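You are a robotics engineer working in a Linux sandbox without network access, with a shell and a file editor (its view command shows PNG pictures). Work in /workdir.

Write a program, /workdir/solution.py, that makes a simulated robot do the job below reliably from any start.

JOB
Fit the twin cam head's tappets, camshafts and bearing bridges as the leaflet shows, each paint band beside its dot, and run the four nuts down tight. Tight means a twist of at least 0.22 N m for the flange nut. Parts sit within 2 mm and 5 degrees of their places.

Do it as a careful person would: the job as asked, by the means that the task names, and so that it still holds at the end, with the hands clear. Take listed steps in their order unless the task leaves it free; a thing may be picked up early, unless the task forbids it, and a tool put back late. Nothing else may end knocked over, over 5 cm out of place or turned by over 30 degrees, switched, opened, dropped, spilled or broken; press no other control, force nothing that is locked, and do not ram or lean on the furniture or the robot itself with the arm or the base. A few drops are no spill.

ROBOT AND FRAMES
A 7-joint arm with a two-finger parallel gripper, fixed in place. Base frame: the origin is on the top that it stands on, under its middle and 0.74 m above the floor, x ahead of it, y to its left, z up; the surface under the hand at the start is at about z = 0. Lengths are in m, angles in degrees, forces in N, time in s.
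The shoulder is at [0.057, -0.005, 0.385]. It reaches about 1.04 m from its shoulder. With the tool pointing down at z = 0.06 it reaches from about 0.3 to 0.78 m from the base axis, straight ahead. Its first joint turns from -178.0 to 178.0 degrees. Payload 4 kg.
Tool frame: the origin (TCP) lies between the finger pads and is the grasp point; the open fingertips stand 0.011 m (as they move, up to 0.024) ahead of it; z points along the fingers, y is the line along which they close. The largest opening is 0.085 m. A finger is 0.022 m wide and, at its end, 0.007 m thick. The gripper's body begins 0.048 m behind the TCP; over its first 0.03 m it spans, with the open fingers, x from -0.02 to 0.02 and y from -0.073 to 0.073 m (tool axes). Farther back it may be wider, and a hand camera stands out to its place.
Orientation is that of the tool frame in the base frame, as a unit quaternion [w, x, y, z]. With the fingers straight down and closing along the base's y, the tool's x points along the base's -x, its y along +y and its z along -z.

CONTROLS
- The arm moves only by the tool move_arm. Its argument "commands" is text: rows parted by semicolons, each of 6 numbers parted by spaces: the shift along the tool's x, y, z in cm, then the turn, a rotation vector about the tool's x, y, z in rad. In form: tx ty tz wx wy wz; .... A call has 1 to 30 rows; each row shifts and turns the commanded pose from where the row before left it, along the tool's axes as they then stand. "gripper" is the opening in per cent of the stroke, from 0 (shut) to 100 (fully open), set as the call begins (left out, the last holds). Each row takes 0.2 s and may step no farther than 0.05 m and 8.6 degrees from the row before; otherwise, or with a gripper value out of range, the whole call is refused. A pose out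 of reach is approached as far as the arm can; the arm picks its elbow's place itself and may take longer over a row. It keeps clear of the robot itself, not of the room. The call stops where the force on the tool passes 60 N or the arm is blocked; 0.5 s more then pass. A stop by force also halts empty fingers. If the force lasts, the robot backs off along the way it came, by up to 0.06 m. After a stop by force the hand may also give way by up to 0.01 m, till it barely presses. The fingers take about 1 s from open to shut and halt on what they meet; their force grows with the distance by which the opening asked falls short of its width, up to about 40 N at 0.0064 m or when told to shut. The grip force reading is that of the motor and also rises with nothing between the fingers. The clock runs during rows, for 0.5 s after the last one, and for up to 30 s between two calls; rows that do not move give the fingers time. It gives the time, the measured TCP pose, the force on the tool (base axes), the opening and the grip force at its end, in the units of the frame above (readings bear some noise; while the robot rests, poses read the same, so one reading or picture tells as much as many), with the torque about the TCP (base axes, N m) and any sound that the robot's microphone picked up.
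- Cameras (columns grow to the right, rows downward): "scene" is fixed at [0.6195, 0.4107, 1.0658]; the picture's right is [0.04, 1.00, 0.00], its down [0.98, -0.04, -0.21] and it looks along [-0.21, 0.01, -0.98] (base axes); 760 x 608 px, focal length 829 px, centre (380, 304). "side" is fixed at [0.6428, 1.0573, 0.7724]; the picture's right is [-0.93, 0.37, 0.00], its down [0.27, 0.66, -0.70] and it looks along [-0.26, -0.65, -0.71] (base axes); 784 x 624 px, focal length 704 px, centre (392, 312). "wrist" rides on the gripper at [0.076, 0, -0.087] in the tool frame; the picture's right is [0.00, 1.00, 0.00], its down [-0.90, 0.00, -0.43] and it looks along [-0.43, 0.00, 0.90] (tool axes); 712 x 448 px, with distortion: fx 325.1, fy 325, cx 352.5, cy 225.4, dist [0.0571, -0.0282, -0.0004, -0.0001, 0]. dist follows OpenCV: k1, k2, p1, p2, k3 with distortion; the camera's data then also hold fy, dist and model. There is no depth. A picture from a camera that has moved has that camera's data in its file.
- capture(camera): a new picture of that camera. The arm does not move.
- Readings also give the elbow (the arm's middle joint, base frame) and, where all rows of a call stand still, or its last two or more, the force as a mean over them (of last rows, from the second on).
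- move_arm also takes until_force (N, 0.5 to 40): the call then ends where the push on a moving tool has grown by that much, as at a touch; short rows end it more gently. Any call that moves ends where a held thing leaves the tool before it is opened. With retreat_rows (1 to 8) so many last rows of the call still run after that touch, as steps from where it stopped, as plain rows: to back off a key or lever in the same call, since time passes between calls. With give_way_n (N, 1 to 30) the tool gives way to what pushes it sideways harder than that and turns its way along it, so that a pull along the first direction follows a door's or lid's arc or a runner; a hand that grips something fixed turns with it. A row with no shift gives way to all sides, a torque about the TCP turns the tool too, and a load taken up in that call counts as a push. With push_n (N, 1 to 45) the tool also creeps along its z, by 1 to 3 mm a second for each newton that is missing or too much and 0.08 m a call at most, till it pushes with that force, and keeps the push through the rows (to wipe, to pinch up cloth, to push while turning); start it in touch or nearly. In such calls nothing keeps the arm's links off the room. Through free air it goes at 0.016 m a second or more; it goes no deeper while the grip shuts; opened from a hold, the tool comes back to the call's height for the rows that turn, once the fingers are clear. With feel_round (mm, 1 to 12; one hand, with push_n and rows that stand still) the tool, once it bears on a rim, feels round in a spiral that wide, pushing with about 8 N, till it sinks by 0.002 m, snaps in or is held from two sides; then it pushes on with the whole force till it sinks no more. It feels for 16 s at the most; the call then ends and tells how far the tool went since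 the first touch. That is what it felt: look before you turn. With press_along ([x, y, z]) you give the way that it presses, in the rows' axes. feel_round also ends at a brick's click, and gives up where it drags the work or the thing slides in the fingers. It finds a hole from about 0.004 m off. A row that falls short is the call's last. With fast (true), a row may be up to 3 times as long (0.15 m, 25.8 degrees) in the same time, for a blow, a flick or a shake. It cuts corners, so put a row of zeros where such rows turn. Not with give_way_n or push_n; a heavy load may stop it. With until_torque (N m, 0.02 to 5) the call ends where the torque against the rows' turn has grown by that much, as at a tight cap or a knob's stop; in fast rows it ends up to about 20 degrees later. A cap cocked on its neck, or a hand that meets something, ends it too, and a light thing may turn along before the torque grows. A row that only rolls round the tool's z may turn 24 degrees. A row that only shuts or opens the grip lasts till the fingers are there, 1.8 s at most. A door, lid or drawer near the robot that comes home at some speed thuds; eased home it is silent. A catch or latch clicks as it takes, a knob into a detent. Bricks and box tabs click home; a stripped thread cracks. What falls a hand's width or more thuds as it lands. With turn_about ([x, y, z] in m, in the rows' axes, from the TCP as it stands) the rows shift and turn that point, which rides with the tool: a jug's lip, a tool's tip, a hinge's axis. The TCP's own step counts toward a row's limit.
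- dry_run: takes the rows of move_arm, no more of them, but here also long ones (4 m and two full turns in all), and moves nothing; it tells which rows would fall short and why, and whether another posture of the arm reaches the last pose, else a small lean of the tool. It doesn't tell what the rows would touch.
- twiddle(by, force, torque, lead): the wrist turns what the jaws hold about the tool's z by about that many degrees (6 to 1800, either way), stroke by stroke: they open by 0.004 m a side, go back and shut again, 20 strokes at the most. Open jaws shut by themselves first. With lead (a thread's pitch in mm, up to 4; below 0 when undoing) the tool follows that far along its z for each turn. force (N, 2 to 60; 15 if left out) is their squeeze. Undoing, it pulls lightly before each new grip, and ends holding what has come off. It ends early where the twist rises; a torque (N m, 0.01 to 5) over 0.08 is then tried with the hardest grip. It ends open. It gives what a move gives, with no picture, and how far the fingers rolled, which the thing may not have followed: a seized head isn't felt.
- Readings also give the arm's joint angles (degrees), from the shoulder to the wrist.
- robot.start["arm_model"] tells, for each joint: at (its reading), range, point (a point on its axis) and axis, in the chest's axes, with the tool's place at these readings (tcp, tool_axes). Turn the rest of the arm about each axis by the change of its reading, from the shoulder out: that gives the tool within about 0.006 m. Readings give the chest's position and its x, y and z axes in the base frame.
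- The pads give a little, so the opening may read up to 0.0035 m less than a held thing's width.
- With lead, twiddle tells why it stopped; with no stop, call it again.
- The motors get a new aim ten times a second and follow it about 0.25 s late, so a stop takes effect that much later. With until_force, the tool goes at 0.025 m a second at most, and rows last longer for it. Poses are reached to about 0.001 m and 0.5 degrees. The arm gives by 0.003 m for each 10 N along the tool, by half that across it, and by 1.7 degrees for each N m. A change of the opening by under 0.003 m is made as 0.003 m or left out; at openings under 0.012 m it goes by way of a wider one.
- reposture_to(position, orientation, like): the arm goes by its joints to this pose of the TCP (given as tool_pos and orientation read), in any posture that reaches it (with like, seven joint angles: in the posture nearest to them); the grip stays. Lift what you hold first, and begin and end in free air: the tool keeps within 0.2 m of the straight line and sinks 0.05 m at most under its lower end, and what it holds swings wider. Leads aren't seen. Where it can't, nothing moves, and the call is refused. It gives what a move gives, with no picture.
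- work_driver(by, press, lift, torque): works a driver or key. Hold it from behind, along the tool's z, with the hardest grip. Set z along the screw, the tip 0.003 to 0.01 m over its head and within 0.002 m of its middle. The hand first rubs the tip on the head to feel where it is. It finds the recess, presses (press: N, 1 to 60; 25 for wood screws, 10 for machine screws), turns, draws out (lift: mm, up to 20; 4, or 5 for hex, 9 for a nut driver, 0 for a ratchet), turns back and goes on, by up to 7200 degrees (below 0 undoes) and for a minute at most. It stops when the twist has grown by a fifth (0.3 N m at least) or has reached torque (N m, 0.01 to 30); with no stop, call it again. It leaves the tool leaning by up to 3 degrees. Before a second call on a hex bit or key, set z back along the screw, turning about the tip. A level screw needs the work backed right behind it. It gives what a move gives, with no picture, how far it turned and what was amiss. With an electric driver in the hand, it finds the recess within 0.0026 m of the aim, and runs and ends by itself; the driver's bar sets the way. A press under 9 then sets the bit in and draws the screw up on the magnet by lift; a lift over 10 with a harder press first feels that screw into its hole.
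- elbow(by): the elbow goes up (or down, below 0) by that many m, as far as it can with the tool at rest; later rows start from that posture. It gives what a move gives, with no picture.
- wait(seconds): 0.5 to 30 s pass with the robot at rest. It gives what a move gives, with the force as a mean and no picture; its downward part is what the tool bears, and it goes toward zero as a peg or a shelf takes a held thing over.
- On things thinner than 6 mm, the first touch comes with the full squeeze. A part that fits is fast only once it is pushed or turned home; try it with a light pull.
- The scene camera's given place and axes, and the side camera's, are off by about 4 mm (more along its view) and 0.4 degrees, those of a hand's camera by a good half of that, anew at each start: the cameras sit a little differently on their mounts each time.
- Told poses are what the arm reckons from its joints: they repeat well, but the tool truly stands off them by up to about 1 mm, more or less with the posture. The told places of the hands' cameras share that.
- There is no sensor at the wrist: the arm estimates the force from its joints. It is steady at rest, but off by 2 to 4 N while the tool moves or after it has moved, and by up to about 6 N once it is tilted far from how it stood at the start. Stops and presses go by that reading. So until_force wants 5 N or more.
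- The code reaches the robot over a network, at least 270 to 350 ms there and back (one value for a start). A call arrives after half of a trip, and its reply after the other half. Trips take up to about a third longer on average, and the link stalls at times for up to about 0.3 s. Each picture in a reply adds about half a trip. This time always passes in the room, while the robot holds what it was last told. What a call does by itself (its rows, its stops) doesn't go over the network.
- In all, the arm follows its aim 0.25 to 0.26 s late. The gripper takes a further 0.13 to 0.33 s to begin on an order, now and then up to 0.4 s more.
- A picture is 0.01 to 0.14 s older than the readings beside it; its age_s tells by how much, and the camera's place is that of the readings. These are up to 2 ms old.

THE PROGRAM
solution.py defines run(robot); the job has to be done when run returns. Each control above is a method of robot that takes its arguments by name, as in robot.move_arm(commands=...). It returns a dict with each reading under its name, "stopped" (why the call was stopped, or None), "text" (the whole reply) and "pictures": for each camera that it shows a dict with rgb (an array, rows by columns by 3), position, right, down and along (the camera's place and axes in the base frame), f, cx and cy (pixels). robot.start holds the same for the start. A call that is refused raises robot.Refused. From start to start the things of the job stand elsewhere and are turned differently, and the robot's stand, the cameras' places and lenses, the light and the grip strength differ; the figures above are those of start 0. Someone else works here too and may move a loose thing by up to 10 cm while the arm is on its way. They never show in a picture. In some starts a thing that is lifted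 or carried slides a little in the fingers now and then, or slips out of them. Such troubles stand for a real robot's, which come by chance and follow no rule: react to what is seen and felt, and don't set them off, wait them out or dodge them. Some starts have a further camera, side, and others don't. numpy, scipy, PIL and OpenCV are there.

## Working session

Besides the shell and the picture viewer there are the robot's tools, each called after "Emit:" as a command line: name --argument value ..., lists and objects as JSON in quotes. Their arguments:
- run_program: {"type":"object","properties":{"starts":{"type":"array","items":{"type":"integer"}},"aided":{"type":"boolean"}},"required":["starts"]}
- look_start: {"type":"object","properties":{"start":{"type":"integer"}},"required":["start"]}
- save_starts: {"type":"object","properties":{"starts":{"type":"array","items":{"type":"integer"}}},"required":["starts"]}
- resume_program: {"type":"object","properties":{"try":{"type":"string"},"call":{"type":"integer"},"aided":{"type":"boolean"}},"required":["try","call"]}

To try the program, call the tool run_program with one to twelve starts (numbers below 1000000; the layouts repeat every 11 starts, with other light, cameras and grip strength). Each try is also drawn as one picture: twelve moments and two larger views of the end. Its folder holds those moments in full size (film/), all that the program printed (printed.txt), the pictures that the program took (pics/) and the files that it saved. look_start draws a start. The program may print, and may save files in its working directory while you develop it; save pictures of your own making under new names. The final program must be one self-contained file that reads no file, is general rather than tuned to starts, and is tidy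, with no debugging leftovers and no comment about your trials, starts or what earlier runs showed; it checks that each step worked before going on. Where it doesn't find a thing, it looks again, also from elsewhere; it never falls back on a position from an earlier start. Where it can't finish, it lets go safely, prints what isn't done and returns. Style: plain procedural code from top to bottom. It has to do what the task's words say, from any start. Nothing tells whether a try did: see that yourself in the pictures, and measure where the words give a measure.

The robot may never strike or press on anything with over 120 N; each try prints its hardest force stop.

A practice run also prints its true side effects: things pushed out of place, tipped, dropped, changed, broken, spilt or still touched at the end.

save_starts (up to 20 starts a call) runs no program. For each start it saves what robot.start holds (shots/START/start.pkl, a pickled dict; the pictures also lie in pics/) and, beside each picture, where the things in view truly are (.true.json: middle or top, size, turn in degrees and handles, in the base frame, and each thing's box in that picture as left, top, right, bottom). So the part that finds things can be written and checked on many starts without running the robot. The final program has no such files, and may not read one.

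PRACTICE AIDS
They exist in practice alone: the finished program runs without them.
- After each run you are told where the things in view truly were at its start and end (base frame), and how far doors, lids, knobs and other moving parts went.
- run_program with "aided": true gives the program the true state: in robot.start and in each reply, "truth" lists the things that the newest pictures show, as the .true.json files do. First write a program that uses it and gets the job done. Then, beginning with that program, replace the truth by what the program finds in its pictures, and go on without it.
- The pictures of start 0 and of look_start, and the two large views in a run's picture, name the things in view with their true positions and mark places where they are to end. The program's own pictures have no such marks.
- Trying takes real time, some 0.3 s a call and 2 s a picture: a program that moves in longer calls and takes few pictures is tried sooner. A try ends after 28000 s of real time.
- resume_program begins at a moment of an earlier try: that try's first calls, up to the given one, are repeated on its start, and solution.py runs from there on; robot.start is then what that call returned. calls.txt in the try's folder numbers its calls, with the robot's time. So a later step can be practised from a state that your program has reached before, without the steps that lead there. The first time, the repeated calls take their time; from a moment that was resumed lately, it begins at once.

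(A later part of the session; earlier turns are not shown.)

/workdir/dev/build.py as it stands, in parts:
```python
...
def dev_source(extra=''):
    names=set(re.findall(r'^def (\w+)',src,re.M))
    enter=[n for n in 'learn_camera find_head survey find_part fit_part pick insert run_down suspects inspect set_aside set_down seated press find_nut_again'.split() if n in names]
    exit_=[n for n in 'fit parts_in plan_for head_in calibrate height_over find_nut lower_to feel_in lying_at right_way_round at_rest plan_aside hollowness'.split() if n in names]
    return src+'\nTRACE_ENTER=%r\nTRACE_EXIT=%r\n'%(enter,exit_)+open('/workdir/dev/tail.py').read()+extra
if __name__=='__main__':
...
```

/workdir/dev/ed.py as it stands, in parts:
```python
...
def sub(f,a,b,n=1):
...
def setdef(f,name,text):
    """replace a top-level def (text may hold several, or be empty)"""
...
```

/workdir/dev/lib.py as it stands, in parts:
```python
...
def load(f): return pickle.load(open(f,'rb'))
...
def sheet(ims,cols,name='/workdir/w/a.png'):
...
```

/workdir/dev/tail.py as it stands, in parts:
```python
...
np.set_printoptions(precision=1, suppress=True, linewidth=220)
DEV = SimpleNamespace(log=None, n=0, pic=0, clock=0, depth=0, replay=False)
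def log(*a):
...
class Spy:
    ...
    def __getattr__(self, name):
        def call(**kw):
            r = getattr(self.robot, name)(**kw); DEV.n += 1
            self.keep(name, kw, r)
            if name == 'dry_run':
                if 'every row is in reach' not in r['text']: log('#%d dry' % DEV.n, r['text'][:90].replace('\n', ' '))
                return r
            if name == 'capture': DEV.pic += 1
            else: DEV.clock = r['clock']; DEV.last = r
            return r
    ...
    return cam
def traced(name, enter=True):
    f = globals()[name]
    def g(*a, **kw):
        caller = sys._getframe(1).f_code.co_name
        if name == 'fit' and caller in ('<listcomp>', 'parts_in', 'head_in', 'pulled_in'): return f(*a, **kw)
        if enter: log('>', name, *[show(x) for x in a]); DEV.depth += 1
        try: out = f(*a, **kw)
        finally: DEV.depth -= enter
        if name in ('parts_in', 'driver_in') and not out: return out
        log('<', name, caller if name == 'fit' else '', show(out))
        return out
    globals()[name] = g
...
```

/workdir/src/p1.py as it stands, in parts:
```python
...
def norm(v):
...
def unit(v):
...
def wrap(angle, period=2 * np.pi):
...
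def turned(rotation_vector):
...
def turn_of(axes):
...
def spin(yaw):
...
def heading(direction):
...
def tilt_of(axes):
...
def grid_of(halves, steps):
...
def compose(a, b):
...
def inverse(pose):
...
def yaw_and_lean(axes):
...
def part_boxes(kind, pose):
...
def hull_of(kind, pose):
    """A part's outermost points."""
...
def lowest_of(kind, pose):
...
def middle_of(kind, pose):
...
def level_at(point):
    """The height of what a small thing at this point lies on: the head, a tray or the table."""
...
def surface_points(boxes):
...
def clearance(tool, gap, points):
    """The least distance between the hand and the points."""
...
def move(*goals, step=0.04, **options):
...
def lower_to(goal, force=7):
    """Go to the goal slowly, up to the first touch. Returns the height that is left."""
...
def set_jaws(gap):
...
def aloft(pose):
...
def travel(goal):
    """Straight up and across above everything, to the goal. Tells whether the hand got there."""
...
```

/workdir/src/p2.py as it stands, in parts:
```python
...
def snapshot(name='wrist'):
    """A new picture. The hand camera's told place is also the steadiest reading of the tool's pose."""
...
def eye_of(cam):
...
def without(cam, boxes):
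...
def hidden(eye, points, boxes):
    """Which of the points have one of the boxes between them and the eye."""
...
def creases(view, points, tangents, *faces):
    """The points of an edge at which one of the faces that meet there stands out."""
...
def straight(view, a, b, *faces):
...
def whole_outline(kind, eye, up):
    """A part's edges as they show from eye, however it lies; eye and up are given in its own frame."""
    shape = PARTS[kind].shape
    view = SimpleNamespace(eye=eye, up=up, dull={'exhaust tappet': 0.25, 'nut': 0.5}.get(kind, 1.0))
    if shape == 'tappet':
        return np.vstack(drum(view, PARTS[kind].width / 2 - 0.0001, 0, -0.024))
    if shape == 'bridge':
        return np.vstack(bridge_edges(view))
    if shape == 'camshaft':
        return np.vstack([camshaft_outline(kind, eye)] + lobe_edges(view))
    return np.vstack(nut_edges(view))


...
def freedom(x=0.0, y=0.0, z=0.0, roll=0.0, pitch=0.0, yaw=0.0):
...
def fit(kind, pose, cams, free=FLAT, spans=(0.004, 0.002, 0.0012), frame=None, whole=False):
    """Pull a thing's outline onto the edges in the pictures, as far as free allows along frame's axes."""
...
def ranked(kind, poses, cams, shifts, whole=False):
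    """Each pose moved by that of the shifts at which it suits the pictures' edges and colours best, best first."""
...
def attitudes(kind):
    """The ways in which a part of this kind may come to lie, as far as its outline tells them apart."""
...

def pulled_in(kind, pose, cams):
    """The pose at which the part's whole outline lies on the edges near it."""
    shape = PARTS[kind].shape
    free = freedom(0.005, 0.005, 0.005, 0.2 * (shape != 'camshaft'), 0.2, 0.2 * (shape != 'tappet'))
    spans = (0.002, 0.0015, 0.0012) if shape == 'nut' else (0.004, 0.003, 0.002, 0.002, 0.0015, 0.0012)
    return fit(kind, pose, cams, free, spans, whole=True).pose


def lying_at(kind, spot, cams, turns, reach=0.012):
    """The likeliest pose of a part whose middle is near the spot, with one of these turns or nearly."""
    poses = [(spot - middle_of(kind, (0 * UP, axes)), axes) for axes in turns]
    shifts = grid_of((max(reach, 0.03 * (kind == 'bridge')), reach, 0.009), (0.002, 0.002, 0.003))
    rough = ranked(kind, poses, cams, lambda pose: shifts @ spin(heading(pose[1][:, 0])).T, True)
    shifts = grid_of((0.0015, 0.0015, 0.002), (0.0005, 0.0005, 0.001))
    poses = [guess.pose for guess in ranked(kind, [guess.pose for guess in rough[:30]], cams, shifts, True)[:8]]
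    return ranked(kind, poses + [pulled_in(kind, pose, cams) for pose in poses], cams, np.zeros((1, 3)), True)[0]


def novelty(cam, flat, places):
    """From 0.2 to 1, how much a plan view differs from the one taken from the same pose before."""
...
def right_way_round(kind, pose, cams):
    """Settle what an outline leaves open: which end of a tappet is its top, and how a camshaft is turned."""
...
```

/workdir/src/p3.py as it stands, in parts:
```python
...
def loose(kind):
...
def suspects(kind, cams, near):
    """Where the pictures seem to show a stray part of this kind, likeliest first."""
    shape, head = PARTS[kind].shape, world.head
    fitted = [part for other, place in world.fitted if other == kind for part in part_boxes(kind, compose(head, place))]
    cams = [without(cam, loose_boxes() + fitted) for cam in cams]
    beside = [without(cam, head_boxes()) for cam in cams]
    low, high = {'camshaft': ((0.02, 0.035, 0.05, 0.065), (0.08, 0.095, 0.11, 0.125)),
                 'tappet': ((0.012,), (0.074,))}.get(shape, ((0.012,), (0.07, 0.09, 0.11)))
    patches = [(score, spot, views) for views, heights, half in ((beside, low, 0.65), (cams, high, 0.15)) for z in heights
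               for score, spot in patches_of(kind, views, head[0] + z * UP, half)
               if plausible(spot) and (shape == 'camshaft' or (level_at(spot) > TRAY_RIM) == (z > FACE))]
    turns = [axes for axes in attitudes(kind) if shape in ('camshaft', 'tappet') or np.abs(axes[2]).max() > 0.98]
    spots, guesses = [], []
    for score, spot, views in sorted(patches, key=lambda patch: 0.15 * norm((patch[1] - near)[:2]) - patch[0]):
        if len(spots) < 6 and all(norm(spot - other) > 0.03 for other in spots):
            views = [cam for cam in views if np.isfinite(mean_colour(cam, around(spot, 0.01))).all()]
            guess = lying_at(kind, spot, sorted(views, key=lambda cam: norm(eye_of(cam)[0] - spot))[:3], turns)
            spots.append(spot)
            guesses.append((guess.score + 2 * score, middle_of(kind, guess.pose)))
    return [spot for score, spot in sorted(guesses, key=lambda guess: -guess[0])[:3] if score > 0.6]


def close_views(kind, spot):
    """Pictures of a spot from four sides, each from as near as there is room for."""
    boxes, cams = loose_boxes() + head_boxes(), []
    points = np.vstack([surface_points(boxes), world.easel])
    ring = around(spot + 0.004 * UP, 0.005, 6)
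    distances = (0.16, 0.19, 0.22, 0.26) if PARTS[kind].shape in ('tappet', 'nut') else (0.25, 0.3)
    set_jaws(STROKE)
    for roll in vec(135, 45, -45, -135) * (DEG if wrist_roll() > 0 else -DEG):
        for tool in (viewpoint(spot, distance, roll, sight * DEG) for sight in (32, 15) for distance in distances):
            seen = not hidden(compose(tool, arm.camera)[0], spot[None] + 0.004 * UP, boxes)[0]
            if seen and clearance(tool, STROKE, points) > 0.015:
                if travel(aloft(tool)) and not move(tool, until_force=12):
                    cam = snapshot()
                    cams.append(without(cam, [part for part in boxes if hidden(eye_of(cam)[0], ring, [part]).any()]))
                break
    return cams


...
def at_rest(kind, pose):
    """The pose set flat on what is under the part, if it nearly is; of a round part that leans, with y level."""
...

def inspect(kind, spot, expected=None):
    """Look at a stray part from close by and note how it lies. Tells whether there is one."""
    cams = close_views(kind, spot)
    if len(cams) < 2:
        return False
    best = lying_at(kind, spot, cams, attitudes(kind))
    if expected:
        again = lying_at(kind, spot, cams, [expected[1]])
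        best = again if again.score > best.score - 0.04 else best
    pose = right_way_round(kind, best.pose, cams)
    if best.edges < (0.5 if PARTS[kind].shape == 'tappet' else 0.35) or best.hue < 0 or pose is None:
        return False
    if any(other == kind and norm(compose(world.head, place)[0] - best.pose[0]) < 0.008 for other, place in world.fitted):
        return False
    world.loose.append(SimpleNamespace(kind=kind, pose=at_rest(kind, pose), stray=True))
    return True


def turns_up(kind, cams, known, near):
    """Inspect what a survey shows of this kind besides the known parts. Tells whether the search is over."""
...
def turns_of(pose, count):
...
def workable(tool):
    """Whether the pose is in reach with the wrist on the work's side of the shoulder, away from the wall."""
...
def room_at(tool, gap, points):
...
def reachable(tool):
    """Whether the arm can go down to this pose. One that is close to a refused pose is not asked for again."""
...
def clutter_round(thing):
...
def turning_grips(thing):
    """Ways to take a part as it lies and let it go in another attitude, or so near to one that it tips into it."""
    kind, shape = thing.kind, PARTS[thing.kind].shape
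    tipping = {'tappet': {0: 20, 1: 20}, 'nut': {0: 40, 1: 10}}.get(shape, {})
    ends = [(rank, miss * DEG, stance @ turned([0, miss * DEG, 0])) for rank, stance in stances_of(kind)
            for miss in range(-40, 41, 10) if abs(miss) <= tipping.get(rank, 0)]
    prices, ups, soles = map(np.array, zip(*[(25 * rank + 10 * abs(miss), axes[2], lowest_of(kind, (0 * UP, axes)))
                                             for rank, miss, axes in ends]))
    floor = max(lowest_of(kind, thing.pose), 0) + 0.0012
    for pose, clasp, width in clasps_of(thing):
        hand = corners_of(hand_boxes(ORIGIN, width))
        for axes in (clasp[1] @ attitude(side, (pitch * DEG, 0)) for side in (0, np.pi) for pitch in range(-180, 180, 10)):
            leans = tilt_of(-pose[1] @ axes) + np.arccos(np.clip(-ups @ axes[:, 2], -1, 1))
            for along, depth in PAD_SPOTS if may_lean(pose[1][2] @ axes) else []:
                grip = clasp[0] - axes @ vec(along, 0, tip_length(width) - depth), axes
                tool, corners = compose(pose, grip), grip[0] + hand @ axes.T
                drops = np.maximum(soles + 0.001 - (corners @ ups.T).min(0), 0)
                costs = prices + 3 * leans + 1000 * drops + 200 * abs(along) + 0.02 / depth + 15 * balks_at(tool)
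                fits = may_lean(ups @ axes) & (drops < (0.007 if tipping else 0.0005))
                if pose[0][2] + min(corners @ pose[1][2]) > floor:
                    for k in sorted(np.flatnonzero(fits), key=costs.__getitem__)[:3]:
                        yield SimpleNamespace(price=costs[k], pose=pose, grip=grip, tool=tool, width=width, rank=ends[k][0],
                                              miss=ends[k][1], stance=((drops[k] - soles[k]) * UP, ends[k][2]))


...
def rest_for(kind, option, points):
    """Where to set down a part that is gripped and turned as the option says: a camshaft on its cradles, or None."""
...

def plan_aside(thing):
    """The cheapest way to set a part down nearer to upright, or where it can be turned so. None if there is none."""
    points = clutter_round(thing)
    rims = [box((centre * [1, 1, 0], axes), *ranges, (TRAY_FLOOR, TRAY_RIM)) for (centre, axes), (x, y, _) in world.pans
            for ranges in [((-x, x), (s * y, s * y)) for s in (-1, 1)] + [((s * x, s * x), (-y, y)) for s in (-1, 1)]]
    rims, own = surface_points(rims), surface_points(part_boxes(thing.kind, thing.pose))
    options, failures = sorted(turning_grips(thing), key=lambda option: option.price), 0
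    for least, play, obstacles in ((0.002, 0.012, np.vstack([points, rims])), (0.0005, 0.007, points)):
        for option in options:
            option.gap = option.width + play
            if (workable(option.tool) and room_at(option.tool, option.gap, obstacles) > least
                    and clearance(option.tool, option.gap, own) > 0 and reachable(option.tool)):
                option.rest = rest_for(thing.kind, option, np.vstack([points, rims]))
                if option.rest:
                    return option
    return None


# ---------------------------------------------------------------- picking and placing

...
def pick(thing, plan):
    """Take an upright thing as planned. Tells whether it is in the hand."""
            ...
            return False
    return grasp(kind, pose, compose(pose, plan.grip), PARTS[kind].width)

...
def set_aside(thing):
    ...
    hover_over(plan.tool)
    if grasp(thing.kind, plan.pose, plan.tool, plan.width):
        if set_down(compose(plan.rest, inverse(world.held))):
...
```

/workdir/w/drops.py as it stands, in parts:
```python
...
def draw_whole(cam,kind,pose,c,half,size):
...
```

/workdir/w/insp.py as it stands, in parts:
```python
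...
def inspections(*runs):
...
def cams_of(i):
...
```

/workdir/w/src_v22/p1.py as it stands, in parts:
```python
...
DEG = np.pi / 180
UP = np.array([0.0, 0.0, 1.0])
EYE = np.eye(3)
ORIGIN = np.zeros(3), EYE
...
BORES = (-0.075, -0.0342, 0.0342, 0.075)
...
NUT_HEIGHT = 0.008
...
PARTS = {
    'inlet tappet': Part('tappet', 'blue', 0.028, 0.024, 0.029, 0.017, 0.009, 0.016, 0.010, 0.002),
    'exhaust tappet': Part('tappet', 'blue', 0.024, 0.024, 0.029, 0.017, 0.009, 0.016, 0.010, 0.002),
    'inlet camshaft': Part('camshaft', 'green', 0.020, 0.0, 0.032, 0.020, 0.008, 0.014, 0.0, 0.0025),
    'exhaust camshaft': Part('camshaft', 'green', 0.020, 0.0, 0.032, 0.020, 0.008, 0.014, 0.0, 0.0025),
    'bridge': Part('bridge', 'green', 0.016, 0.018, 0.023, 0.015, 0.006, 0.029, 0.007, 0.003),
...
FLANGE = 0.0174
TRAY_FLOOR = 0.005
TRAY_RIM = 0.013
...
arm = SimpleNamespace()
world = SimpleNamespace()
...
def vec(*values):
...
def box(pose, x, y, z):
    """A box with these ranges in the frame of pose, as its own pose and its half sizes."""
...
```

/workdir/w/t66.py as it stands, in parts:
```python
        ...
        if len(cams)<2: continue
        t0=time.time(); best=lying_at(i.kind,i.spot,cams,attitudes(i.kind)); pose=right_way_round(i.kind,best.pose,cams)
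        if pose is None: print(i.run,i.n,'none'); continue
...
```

View /workdir/w/a.png

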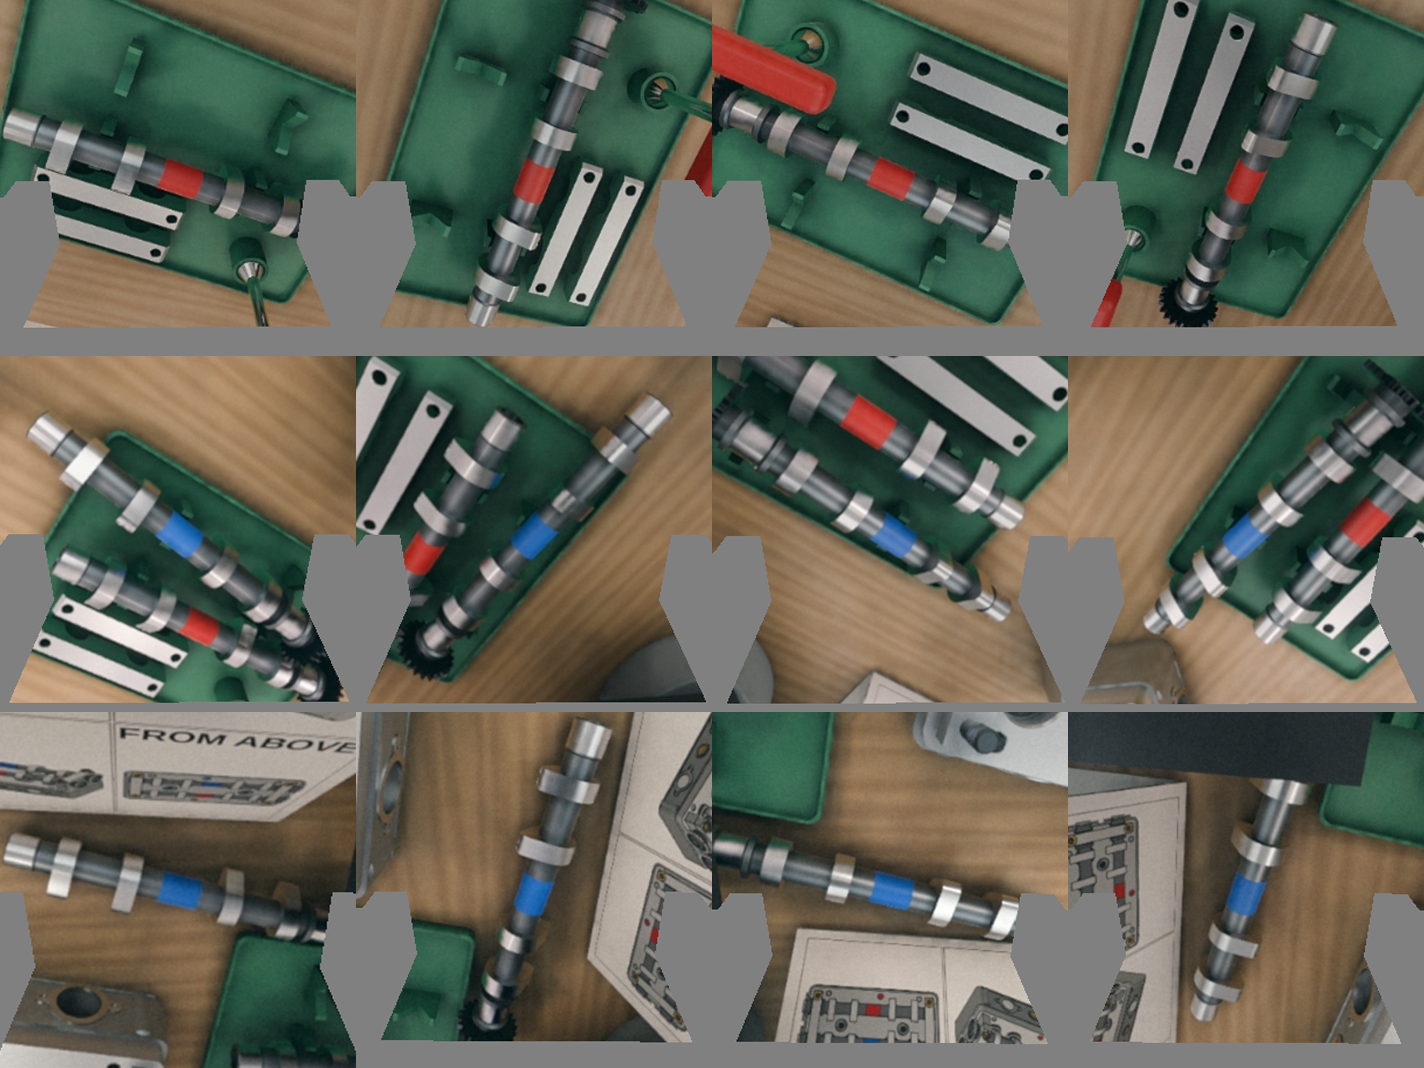

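```bash
cd /workdir && cat > w/e32.py <<'E'
exec(open('/workdir/dev/ed.py').read())
setdef('p2','lobe_edges','''
def lobe_edges(view):
    """Each lobe is a base circle and a nose circle with straight flanks between them."""
    flank = np.cross(unit(view.eye * [0, 1, 1]), EYE[0])
    angles = np.r_[np.linspace(-60, 60, 9), [60] * 5, np.linspace(60, 300, 30), [300] * 5] * DEG
    shares = np.r_[[1] * 9, np.linspace(1, 0, 7)[1:-1], [0] * 30, np.linspace(0, 1, 7)[1:-1]][:, None]
    pieces = []
    for x in BORES:
        radial = np.sign(x) * np.c_[0 * angles, np.cos(angles), np.sin(angles)]
        profile = x * EYE[0] + 0.015 * radial + shares * (0.014 * np.sign(x) * EYE[1] - 0.007 * radial)
        shown = np.sum(radial * unit(view.eye - profile), 1) > 0.15
        for side, way in zip((-0.006 * EYE[0], 0.006 * EYE[0]), (flank, -flank)):
            ridge = profile[np.argmax(profile @ way)]
            pieces += [straight(view, ridge - side, ridge + side),
                       creases(view, profile[shown] + side, np.cross(EYE[0], radial[shown]))]
    return pieces
''')
E
python3 w/e32.py; cat > w/t67.py <<'E'
exec(open('/workdir/w/insp.py').read())
C=load('/workdir/w/camcases.pkl'); ims=[]; plots=[]
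for k,(i,pose,T) in enumerate(C):
    cams=cams_of(i); way=pose[1][:,0]; level=spin(heading(way))@turned([0,-np.arcsin(way[2]),0])
    rolls=np.arange(-180,180,4); P=[(pose[0]-0.001*UP,level@turned([r*DEG,0,0])) for r in rolls]
    res=ranked(i.kind,P,cams,np.zeros((1,3)),True)
    rl=lambda p: turn_of(level.T@p[1])[0]/DEG
    tr=np.degrees(np.arccos(min(1,np.cos(T['tilt']*DEG)/np.cos(np.arcsin(way[2])))))
    print(k,i.run,i.n,len(cams),'true |roll| %.0f'%tr,'got',' '.join('%.0f(%.3f)'%(rl(r.pose),r.score) for r in res[:3]),'next',[ '%.0f(%.3f)'%(rl(r.pose),r.score) for r in res if abs(wrap((rl(r.pose)-rl(res[0].pose))*DEG))>20*DEG][0])
    if k in (8,4,12):
        for c in cams[:2]: ims.append(draw_whole(c,i.kind,res[0].pose,pose[0]-0.045*way,0.05,470))
sheet(ims,3)
E
python3 w/t67.py
```

```text
0 021_start0 203 4 true |roll| 11 got 16(0.820) 12(0.819) 8(0.814) next 36(0.775)
1 021_start0 231 4 true |roll| 0 got 0(0.901) -4(0.898) 4(0.897) next -20(0.867)
2 021_start0 315 4 true |roll| 11 got 16(0.934) 12(0.934) 8(0.926) next 36(0.910)
3 021_start0 549 4 true |roll| 27 got 32(0.945) 36(0.944) 40(0.940) next 52(0.922)
4 021_start0 906 4 true |roll| 56 got -60(0.893) -64(0.892) -56(0.885) next -40(0.853)
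5 021_start2 2061 3 true |roll| 1 got 0(0.784) 4(0.782) 8(0.780) next 20(0.760)
6 021_start2 3493 3 true |roll| 11 got -8(0.819) -12(0.819) -16(0.810) next -28(0.771)
7 021_start2 7627 4 true |roll| 28 got -12(0.800) -8(0.797) -4(0.792) next 8(0.767)
8 021_start2 7866 4 true |roll| 2 got 0(0.842) 4(0.839) 8(0.838) next 20(0.794)
9 021_start4 269 4 true |roll| 33 got -36(0.859) -32(0.857) -40(0.856) next -16(0.807)
10 021_start4 317 3 true |roll| 13 got -12(0.816) -8(0.810) -16(0.810) next -32(0.776)
11 021_start4 503 4 true |roll| 40 got -40(0.798) -44(0.797) -36(0.794) next -60(0.781)
12 021_start9 144 4 true |roll| 64 got -68(0.750) -64(0.750) -80(0.749) next -88(0.736)
13 021_start9 1139 4 true |roll| 52 got -68(0.641) -72(0.639) -76(0.638) next -112(0.628)
14 021_start9 1465 4 true |roll| 11 got -24(0.787) -20(0.787) -16(0.778) next -44(0.738)
15 021_start9 1556 4 true |roll| 11 got -12(0.780) -8(0.780) -24(0.777) next -32(0.768)
```

View /workdir/w/a.png

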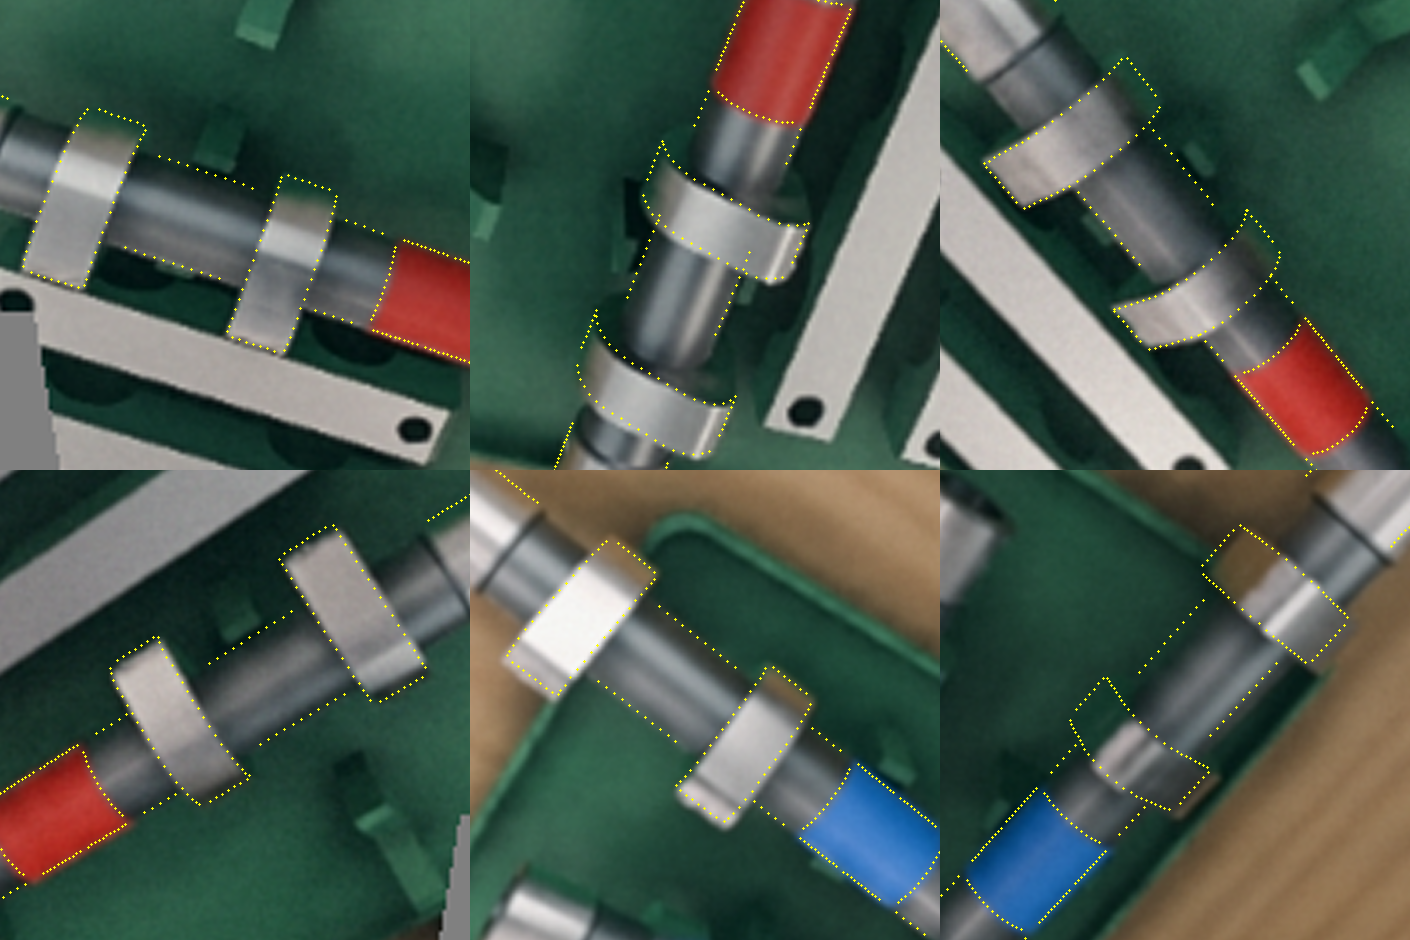

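```bash
cd /workdir && cat > w/e33.py <<'E'
exec(open('/workdir/dev/ed.py').read())
setdef('p2','pulled_in','''
def pulled_in(kind, pose, cams):
    """The pose at which the part's outline lies on the edges near it."""
    shape = PARTS[kind].shape
    tips = 0.2 * (shape != 'bridge' or abs(pose[1][2, 0]) < 0.99)
    free = freedom(0.005, 0.005, 0.005, 0.2 * (shape != 'camshaft'), tips, tips * (shape != 'tappet'))
    spans = (0.002, 0.0015, 0.0012) if shape == 'nut' else (0.004, 0.003, 0.002, 0.002, 0.0015, 0.0012)
    return fit(kind, pose, cams, free, spans, whole=shape != 'camshaft').pose
''')
setdef('p2','lying_at','''
def lying_at(kind, spot, cams, turns, reach=0.012):
    """The likeliest pose of a part whose middle is near the spot, with one of these turns or nearly."""
    whole = PARTS[kind].shape != 'camshaft'
    poses = [(spot - middle_of(kind, (0 * UP, axes)), axes) for axes in turns]
    shifts = grid_of((max(reach, 0.03 * (kind == 'bridge' and len(turns) > 1)), reach, 0.009), (0.002, 0.002, 0.003))
    rough = ranked(kind, poses, cams, lambda pose: shifts @ spin(heading(pose[1][:, 0])).T, whole)
    shifts = grid_of((0.0015, 0.0015, 0.002), (0.0005, 0.0005, 0.001))
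    poses = [guess.pose for guess in ranked(kind, [guess.pose for guess in rough[:30]], cams, shifts, whole)[:8]]
    return ranked(kind, poses + [pulled_in(kind, pose, cams) for pose in poses], cams, np.zeros((1, 3)), whole)[0]
''')
sub('p2',"""    if shape == 'camshaft':
        ends = [end""","""    if shape == 'camshaft':
        pose = pulled_in(kind, pose, cams)
        ends = [end""")
setdef('p3','inspect','''
def inspect(kind, spot, expected=None):
    """Look at a stray part from close by and note how it lies. Tells whether there is one."""
    shape, cams = PARTS[kind].shape, close_views(kind, spot)
    if len(cams) < 2:
        return False
    best = expected and lying_at(kind, spot, cams, [expected[1]])
    if not (best and shape in ('bridge', 'camshaft') and best.edges > 0.5):
        other = lying_at(kind, spot, cams, attitudes(kind))
        best = best if best and best.score > other.score - 0.04 else other
        if best.edges < (0.55 if shape == 'tappet' else 0.46) or best.hue < 0:
            return False
    pose = right_way_round(kind, best.pose, cams)
    fitted = [compose(world.head, place)[0] for other, place in world.fitted if other == kind]
    if pose is None or any(norm(point - best.pose[0]) < 0.008 for point in fitted):
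        return False
    world.loose.append(SimpleNamespace(kind=kind, pose=at_rest(kind, pose), stray=True))
    return True
''')
sub('p3',"""                if travel(aloft(tool)) and not move(tool, until_force=12):
                    cam = snapshot()
                    cams.append(without(cam, [part for part in boxes if hidden(eye_of(cam)[0], ring, [part]).any()]))
                break
""","""                if not travel(aloft(tool)) or move(tool, until_force=12):
                    if norm(arm.force) > 5:
                        return cams
                    break
                cam = snapshot()
                cams.append(without(cam, [part for part in boxes if hidden(eye_of(cam)[0], ring, [part]).any()]))
                break
""")
E
python3 - <<'E'
print(open('/workdir/w/t52.py').read())
E
grep -n -B2 -A6 "stopped in row" /workdir/runs/021_start4/log.txt | grep -E "stopped" | grep -v "as was asked" | cut -c1-330 | sed -E 's/^ +//' | head -20; grep -c "out of reach" runs/021_start*/log.txt
```

```text
exec(open('/workdir/w/drops.py').read())
import sys
feasible=lambda *a: True
def P(pose):
    if pose[1][2,2]<-0.55: y,l=yaw_and_lean(pose[1]); return '<%s y%.0f l%s>'%((pose[0]*1000).round(1),y/DEG,(l/DEG).round())
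    return '<%s tilt%.0f to%.0f>'%((pose[0]*1000).round(1),tilt_of(pose[1])/DEG,heading(pose[1][:,2])/DEG)
ims=[]
for s in map(int,sys.argv[1:]):
    run='018_start%d'%s; R,S=run_data(run)
    ns=[n for n in sorted(S) if 'wrist' in R[n][2]['pictures']]
    wide=[n for n in ns if S[n][2]['pose'][0][2]>0.22 and not S[n][1]['held']]
    cams=[at(run,n) for n in wide]; at(run,ns[7]); world.pans=[]; world.balked=[]
    world.homes={t.kind:t.pose for t in world.loose}
    t0=time.time(); map_table(cams); print(run,len(cams),'map %.1fs'%(time.time()-t0),[ (p[1][:2]*2000).round() for p in world.pans])
    flat=np.nanmedian([plan_view(c,world.head[0],0.6,CELL)[0] for c in cams],0)
    im=np.nan_to_num(flat,nan=60).astype(np.uint8)[:,:,::-1].copy(); im[world.room>0]=im[world.room>0]//2+(0,100,0); im=cv2.resize(im,None,fx=2,fy=2)
    px=lambda p:tuple(((p-world.places[0,0])[:2]/CELL*2).astype(int))
    for p in world.easel: cv2.circle(im,px(p),1,(int(p[2]*900),0,255),-1)
    for k,p in enumerate(free_spots(world.head[0])): cv2.circle(im,px(p),3 if k<6 else 1,(0,255,255),-1)
    for b in world.pans: cv2.polylines(im,[cv2.convexHull(np.array([px(p) for p in corners_of([b])]))],True,(255,255,255),1)
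    ims.append(im)
    if len(sys.argv)>3: continue
    spot=free_spots(world.head[0])[5]
    for kind,turn in (('inlet tappet',(0,90,0)),('exhaust tappet',(0,180,0)),('nut',(0,180,0)),('nut',(0,100,0)),('bridge',(90,0,0)),('bridge',(180,0,0)),('exhaust camshaft',(100,0,0))):
        axes=spin(1.0)@turned(vec(*turn)*DEG); pose=(spot-middle_of(kind,(0*UP,axes)),axes); pose=raised(pose,-lowest_of(kind,pose))
        keep=list(world.loose)
        if 'cam' in kind: world.loose=[t for t in world.loose if t.kind!=kind]
        for k in range(4):
            th=SimpleNamespace(kind=kind,pose=at_rest(kind,pose),stray=True)
            if upright(th): print('   upright'); break
            t0=time.time(); o=plan_aside(th)
            if not o: print(kind,turn,'NONE %.1fs'%(time.time()-t0)); break
            inh=inverse(o.grip); print(kind,turn,'%.1fs'%(time.time()-t0),'price %.0f rank %.1f w%.1f'%(o.price,o.rank,o.width*1000),P(o.tool),'->',P(compose(o.rest,o.grip)),P(o.rest),'low %.1f'%(lowest_of(kind,o.rest)*1000))
            pose=o.rest
            if 'cam' not in kind:
                st=max(stances_of(kind),key=lambda s:pose[1][2]@s[1][2])[1]; off=np.cross(pose[1]@st[2],UP); pose=(pose[0],turned(unit(off)*np.arcsin(norm(off)))@pose[1]); pose=raised(pose,-lowest_of(kind,pose))
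        world.loose=keep
sheet(ims,4)

897:      #768 t1191.2 16r <[221.1 324.4 170.6] y73.3 l[ 0.1 -0.1]> e[-215.6  143.2    0.6] F[-1.7  1.1 -0.5] T-0.18 g0.0/33 j7 -45  stopped in row 6: the held thing left the tool; the commanded pose is now the measured one
1226:      #950 t1838.7 19r <[ 319.2 -125.8  227.3] y-167.6 l[-1.2  1.3]> e[101.6 131.6  15.8] F[0.4 2.5 1.5] T-0.36 g85.5/0 j7 -139  stops so far: 1, the hardest at 76 N ; stopped in row 16: the force on the tool passed its limit at 76 N (the readings are from after the stop); the 
1227:      #951 t1840.1 10r <[ 309.7 -136.9  227.7] y-154.7 l[-2.2  4.3]> e[103.2 176.3  57.7] F[0.4 3.7 4.6] T-0.16 g82.8/1 j7 -131  stops so far: 2, the hardest at 89 N ; stopped in row 3: the force on the tool passed its limit at 89 N (the readings are from after the stop); the c
1228:      #952 t1842.6 18r <[ 315.9 -145.5  214.7] y-111.7 l[-9.  -1.2]> e[ 15.2 131.5  38.5] F[1.9 5.  4. ] T-0.52 g76.8/1 j7 -74  stops so far: 3, the hardest at 89 N ; stopped in row 9: the arm was blocked (hand on something outside); the commanded pose is now the measured one
1229:      #953 t1844.8 24r <[ 304.6 -137.4  213.1] y-77.7 l[-8.8 -1.3]> e[ 87.6 131.   43.1] F[1.1 4.8 3.4] T-0.38 g80.3/0 j7 -51  stops so far: 4, the hardest at 89 N ; stopped in row 8: the arm was blocked (hand on something outside); the commanded pose is now the measured one
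1234:      #955 t1849.0 13r <[ 335.1 -160.3  206.5] y-110.4 l[-6.8 -1.8]> e[-22.9 109.2  29.3] F[-0.5  3.8  6. ] T-0.08 g85.2/0 j7 -74  stops so far: 5, the hardest at 89 N ; stopped in row 7: the force on the tool passed its limit at 66 N (the readings are from after the stop); the c
1235:      #956 t1850.4 6r <[ 340.7 -161.6  203.7] y-106.7 l[-4.7 -3.4]> e[-110.2  147.3   33.7] F[0.2 2.8 5.3] T-0.20 g86.1/1 j7 -75  stops so far: 6, the hardest at 89 N ; stopped in row 3: the force on the tool passed its limit at 70 N (the readings are from after the stop); the c
1236:      #957 t1853.9 16r <[ 479.6 -165.9  194.5] y-22.0 l[-2.6  0.3]> e[-41.9  70.9  17.3] F[-1.2  3.6  2.6] T-0.38 g86.1/0 j7 -19  stops so far: 7, the hardest at 89 N ; stopped in row 14: the force on the tool passed its limit at 62 N (the readings are from after the stop); the 
1237:      #958 t1856.2 16r <[ 455.3 -170.9  194.5] y22.6 l[-0.2 -1.7]> e[13.4 92.9 24.5] F[0.1 2.6 3.3] T-0.29 g86.1/0 j7 15  stops so far: 8, the hardest at 89 N ; stopped in row 8: the force on the tool passed its limit at 64 N (the readings are from after the stop); the c
1242:      #960 t1858.7 9r <[ 439.  -172.6  193.5] y30.7 l[-0.8 -0.4]> e[186.9  99.2  23.5] F[-0.7  2.6  0.4] T-0.18 g85.5/0 j7 23  the upper arm leant on something, up to 56 N ; hardest press of base, trunk or arm so far: 55 N ; stops so far: 9, the hardest at 89 N ; stopped in row 3: the arm was blocked (upper arm on something
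1243:      #961 t1860.2 6r <[ 424.3 -173.9  197.5] y23.8 l[ 0.2 -2.6]> e[88.1 99.3 19.2] F[-0.1  3.9  2.4] T-0.20 g86.1/0 j7 17  the upper arm leant on something, up to 11 N ; hardest press of base, trunk or arm so far: 55 N ; stops so far: 10, the hardest at 89 N ; stopped in row 3: the force on the tool passed its limit at 80 
1244:      #962 t1861.9 17r <[ 404.4 -177.   201. ] y1.3 l[ 0.1 -5. ]> e[159.  140.2  31. ] F[-0.4  3.1  3.7] T-0.46 g86.1/0 j7 -2  hardest press of base, trunk or arm so far: 55 N ; stops so far: 11, the hardest at 89 N ; stopped in row 5: the force on the tool passed its limit at 79 N (the readings are from after the stop); th
1245:      #963 t1864.9 24r <[ 367.4 -191.2  191.2] y-60.5 l[ 4.4 -9. ]> e[102.9  71.4  21.2] F[1.9 3.5 3.9] T-0.29 g84.8/0 j7 -55  hardest press of base, trunk or arm so far: 55 N ; stops so far: 12, the hardest at 89 N ; stopped in row 11: the force on the tool passed its limit at 88 N (the readings are from after the stop); t
1425:      #1070 t2211.5 21r <[461.8 198.6 228. ] y63.8 l[43.6 -6. ]> e[-10.6  60.4  18. ] F[1.5 4.6 0.9] T-0.32 g15.6/40 j7 -84  the upper arm leant on something, up to 177 N ; hardest press of base, trunk or arm so far: 171 N ; stops so far: 13, the hardest at 89 N ; stopped in row 20: the arm was blocked (upper arm on somethi
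runs/021_start0/log.txt:8
runs/021_start2/log.txt:14
runs/021_start4/log.txt:15
runs/021_start9/log.txt:5
```

```bash
cd /workdir && python3 - <<'E'
s=open('/workdir/w/e33.py').read()
s=s.replace("""                    if norm(arm.force) > 5:
""","""                    if arm.stopped:
""")
s+='''
sub('p1',"""    arm.elbow = vec(*reply['elbow'])
""","""    arm.elbow = vec(*reply['elbow'])
    arm.stopped = reply['stopped']
""")
setdef('p3','clasps_of',\'\'\'
def clasps_of(thing):
    """Where the jaws may close on a part as it lies: a frame in it whose y they close along, the width and a price.

    A small part may as a last resort be taken across any level direction, though it may shift in the jaws.
    """
    part, across = PARTS[thing.kind], turned([90 * DEG, 0, 0])
    middle, axes = middle_of(thing.kind, ORIGIN), thing.pose[1]
    if part.shape == 'camshaft':
        return [((vec(0.008, 0, 0), turned([roll * DEG, 0, 0])), part.width, 0) for roll in range(0, 180, 10)]
    if part.shape == 'bridge':
        clasps = [((middle + vec(x, 0, 0), frame), width, 20 * abs(np.sign(x) * axes[0, 0] + 1j * np.sign(x) * axes[1, 0]))
                  for x in (0, -0.046, 0.046) for frame, width in ((EYE, part.width), (across, part.height))]
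    else:
        point, width = (-0.0074 * UP, FLANGE) if part.shape == 'nut' else (middle, part.width)
        clasps = [(frame, width, 0) for frame in turns_of((point, EYE), 12)[:6]] + [((middle, across), part.height, 0)]
        for _, frame in turns_of((middle, axes.T), 24)[:12]:
            reach = (hull_of(thing.kind, ORIGIN) - middle) @ frame[:, 1]
            clasps.append(((middle + frame[:, 1] * (reach.max() + reach.min()) / 2, frame), np.ptp(reach), 40))
    return [clasp for clasp in clasps if abs(axes[2] @ clasp[0][1][:, 1]) < 0.35]
\'\'\')
'''
open('/workdir/w/e33.py','w').write(s)
E
sed -n '/^def turning_grips/,/^def free_spots/p' src/p3.py | head -5
```

```text
def turning_grips(thing):
    """Ways to take a part as it lies and let it go in another attitude, or so near to one that it tips into it."""
    kind, shape = thing.kind, PARTS[thing.kind].shape
    tipping = {'tappet': {0: 20, 1: 20}, 'nut': {0: 40, 1: 10}}.get(shape, {})
    ends = [(rank, miss * DEG, stance @ turned([0, miss * DEG, 0])) for rank, stance in stances_of(kind)
```

```bash
cd /workdir && python3 - <<'E'
s=open('/workdir/w/e33.py').read()
s=s[:s.index("setdef('p3','clasps_of'")]
open('/workdir/w/e33.py','w').write(s)
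E
python3 w/e33.py && cat > w/e34.py <<'E'
exec(open('/workdir/dev/ed.py').read())
setdef('p3','clasps_of','''
def clasps_of(thing):
    """Where the jaws may close on a part as it lies: its pose, a frame in it whose y they close along, a width and a price.

    As a last resort a small part is taken across any level direction, though it may then shift in the jaws.
    """
    part, across = PARTS[thing.kind], turned([90 * DEG, 0, 0])
    middle = middle_of(thing.kind, ORIGIN)
    if part.shape == 'camshaft':
        return [(thing.pose, (vec(0.008, 0, 0), turned([roll * DEG, 0, 0])), part.width, 0) for roll in range(0, 180, 10)]
    if part.shape == 'bridge':
        clasps = [(thing.pose, (middle + vec(x, 0, 0), axes), width, 450 * abs(x)) for x in (0, -0.046, 0.046)
                  for axes, width in ((EYE, part.width), (across, part.height))]
    else:
        point, width = (-0.0074 * UP, FLANGE) if part.shape == 'nut' else (middle, part.width)
        clasps = [(pose, (point, EYE), width, 0) for pose in turns_of(thing.pose, 12)[:6]]
        clasps.append((thing.pose, (middle, across), part.height, 0))
        for _, axes in turns_of((middle, thing.pose[1].T), 24)[:12]:
            span = (hull_of(thing.kind, ORIGIN) - middle) @ axes[:, 1]
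            clasps.append((thing.pose, (middle + axes[:, 1] * (span.max() + span.min()) / 2, axes), np.ptp(span), 40))
    return [clasp for clasp in clasps if abs(clasp[0][1][2] @ clasp[1][1][:, 1]) < 0.35]
''')
sub('p3',"    for pose, clasp, width in clasps_of(thing):","    for pose, clasp, width, extra in clasps_of(thing):")
sub('p3',"costs = prices + 3 * leans","costs = prices + extra + 3 * leans")
sub('p3',"    floor = max(lowest_of(kind, thing.pose), 0) + 0.0012\n","    floor = max(lowest_of(kind, thing.pose), level_at(middle_of(kind, thing.pose)) * (shape in ('tappet', 'nut'))) + 0.0012\n")
setdef('p3','plan_aside','''
def plan_aside(thing):
    """The cheapest way to set a part down nearer to upright, or where it can be turned so. None if there is none."""
    points = clutter_round(thing)
    rims = [box((centre * [1, 1, 0], axes), *ranges, (TRAY_FLOOR, TRAY_RIM)) for (centre, axes), (x, y, _) in world.pans
            for ranges in [((-x, x), (s * y, s * y)) for s in (-1, 1)] + [((s * x, s * x), (-y, y)) for s in (-1, 1)]]
    all_points, own = np.vstack([points, surface_points(rims)]), surface_points(part_boxes(thing.kind, thing.pose))
    options = [option for option in sorted(turning_grips(thing), key=lambda option: option.price) if workable(option.tool)]
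    for least, play, obstacles in ((0.002, 0.012, all_points), (0.0005, 0.007, points)):
        obstacles, tries = obstacles[norm(obstacles - thing.pose[0]) < 0.25], 0
        for option in options:
            option.gap = option.width + play
            if (tries < 60 and room_at(option.tool, option.gap, obstacles) > least
                    and clearance(option.tool, option.gap, own) > 0 and reachable(option.tool)):
                option.rest, tries = rest_for(thing.kind, option, all_points), tries + 1
                if option.rest:
                    return option
    return None
''')
setdef('p3','grasp','''
def grasp(kind, pose, tool, widths):
    """Lower the open jaws over a part and shut them. Tells whether they hold something within these widths."""
    gap = arm.gap
    if lower_to(tool) < 0.003:
        set_jaws(0)
        if widths[0] - 0.0025 < arm.gap < widths[1] + 0.0025:
            world.kind, world.width, world.held = kind, arm.gap, compose(inverse(arm.pose), pose)
            return True
        set_jaws(gap)
    world.balked.append(tool)
    return False
''')
sub('p3',"compose(pose, plan.grip), PARTS[kind].width)","compose(pose, plan.grip), [PARTS[kind].width] * 2)")
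sub('p3',"if grasp(thing.kind, plan.pose, plan.tool, plan.width):","if grasp(thing.kind, plan.pose, plan.tool, (NUT_HEIGHT, plan.width)):")
sub('p3',"if score > 0.6]","if score > 0.9]")
p=open('/workdir/dev/tail.py').read()
p=p.replace("""            r = getattr(self.robot, name)(**kw); DEV.n += 1
""","""            if time.time() - DEV.t0 > DEV.limit: raise TimeoutError('development time limit')
            r = getattr(self.robot, name)(**kw); DEV.n += 1
""").replace("DEV = SimpleNamespace(log=None,","DEV = SimpleNamespace(t0=time.time(), limit=4500, log=None,")
p=p.replace("def traced(name","""_lift = lift_elbow
def lift_elbow():
    n, p, e = DEV.n, arm.pose, arm.elbow; _lift()
    if DEV.n > n: log('#%d elbow' % DEV.n, e * 1000, '->', arm.elbow * 1000, 'tool moved', (arm.pose[0] - p[0]) * 1000, 'j7 %.0f' % (arm.last_joint / DEG), DEV.last['text'][-100:].replace('\\n', ' '))
def traced(name""")
open('/workdir/dev/tail.py','w').write(p)
E
python3 w/e34.py; grep -n "world.width" src/*.py; cat > w/t68.py <<'E'
exec(open('/workdir/w/insp.py').read())
import sys
feasible=lambda *a: True
def P(pose):
    if pose[1][2,2]<-0.55: y,l=yaw_and_lean(pose[1]); return '<%s y%.0f l%s>'%((pose[0]*1000).round(1),y/DEG,(l/DEG).round())
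    return '<%s tilt%.0f to%.0f>'%((pose[0]*1000).round(1),tilt_of(pose[1])/DEG,heading(pose[1][:,2])/DEG)
for a in sys.argv[1:]:
    run,n=a.split('#'); run='021_start'+run if '_' not in run else run
    i=[i for i in inspections(run) if i.n==int(n)][0]
    cams=cams_of(i); a_=unit(np.cross(world.trays['green']-world.trays['blue'],UP)); world.front=a_*np.sign(a_@world.head[0]); world.refused=[]; world.balked=[]
    close_views=lambda k,s: cams
    t0=time.time(); ok=inspect(i.kind,i.spot); print(a,i.kind,ok,'truth',i.c*1000,i.tilt,'%.1fs'%(time.time()-t0))
    if not ok: continue
    th=world.loose.pop(); print('   ',(middle_of(i.kind,th.pose)*1000).round(1),P(th.pose))
    t0=time.time(); o=plan_aside(th)
    if not o: print('    NONE %.1fs'%(time.time()-t0)); continue
    print('    %.1fs'%(time.time()-t0),'price %.0f rank %.1f w%.1f'%(o.price,o.rank,o.width*1000),P(o.tool),'->',P(compose(o.rest,o.grip)),P(o.rest),'low %.1f'%(lowest_of(i.kind,o.rest)*1000))
E
timeout 500 python3 w/t68.py 0#95 2#84 0#1254 9#2026 2#7627 9#144 4#269
```

```text
src/p3.py:474:    return world.held is not None and arm.gap > world.width - 0.005
src/p3.py:483:            world.kind, world.width, world.held = kind, arm.gap, compose(inverse(arm.pose), pose)
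src/p3.py:509:    set_jaws(world.width + RELEASE)
0#95 inlet tappet True truth [447. 346.  72.] 118 1.3s
    [445.4 346.2  76.7] <[453.6 351.3  69.5] y-148 l[-53.   0.]>
    0.8s price 29 rank 1.0 w28.0 <[448.6 348.2  89.4] y32 l[-17.  -0.]> -> <[507.1 -57.6  26.6] y0 l[20.  0.]> <[523.6 -57.6  14.2] tilt90 to0> low 0.2
2#84 inlet tappet False truth [413. 272.  70.] 56 1.3s
0#1254 nut True truth [431. 154.  15.] 0 5.7s
    [380.2 261.9   4. ] <[380.2 261.9   8. ] tilt0 to-54>
    NONE 3.4s
9#2026 nut True truth [ 690. -159.   15.] 0 5.9s
    [433.7 -88.9   7.8] <[432.7 -92.8   8.4] tilt82 to-105>
    2.3s price 57 rank 0.0 w17.2 <[434.5 -97.4  27. ] y-90 l[-10.  -0.]> -> <[ 448.7 -237.8   29.4] y-166 l[ 31. -10.]> <[ 439.1 -234.9   12.9] tilt40 to180> low 1.2
2#7627 inlet camshaft True truth [203. 174.  19.] 28 4.9s
    [210.6 171.5  19.7] <[210.6 171.5  19.7] tilt16 to-96>
    NONE 14.4s
9#144 inlet camshaft True truth [237. 148.  34.] 64 4.8s
    [242.  143.5  34.9] <[242.  143.5  34.9] tilt64 to-134>
    NONE 1.6s
4#269 inlet camshaft True truth [176. 291.  58.] 34 4.6s
    [182.7 292.8  60.4] <[182.7 292.8  60.4] tilt37 to-92>
    0.6s price 4 rank 0.0 w20.0 <[177.3 288.2  67.1] y-165 l[ 10. -26.]> -> <[ 15.7 282.2  40.1] y-174 l[20. 10.]> <[ 20.8 281.5  32. ] tilt0 to-174> low 8.5
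```

```bash
cd /workdir && cat > w/t69.py <<'E'
exec(open('/workdir/w/insp.py').read())
import sys
ims=[]
for a,half in (('2#84',0.035),('0#1254',0.04),('9#144',0.13)):
    run,n=a.split('#'); run='021_start'+run
    i=[i for i in inspections(run) if i.n==int(n)][0]
    cams=cams_of(i)
    best=lying_at(i.kind,i.spot,cams,attitudes(i.kind)); c=middle_of(i.kind,best.pose)
    print(a,i.spot*1000,c*1000,tilt_of(best.pose[1])/DEG,'s%.2f e%.2f h%.2f'%(best.score,best.edges,best.hue),'in head frame',compose(inverse(world.head),(c,EYE))[0]*1000)
    row=[draw_whole(at(run,n),i.kind,best.pose,c,half,356) for n in i.pics]; row+=[np.zeros_like(row[0])]*(4-len(row)); ims+=row
sheet(ims,4)
E
python3 w/t69.py
```

```text
2#84 [403.7 268.7  76.6] [412.2284 273.2557  71.3077] 51.40444030371598 s0.89 e0.53 h0.90 in head frame [-75.1589  24.6817  71.3077]
0#1254 [378.  259.2  15. ] [380.212  261.898    5.5267] 0.9435346569075249 s0.94 e0.74 h0.50 in head frame [-38.955  -76.5156   5.5267]
9#144 [243.7 142.6  32. ] [241.6465 143.5327  35.4816] 10.96562098567187 s0.84 e0.56 h0.71 in head frame [-221.3265  161.6188   35.4816]
```

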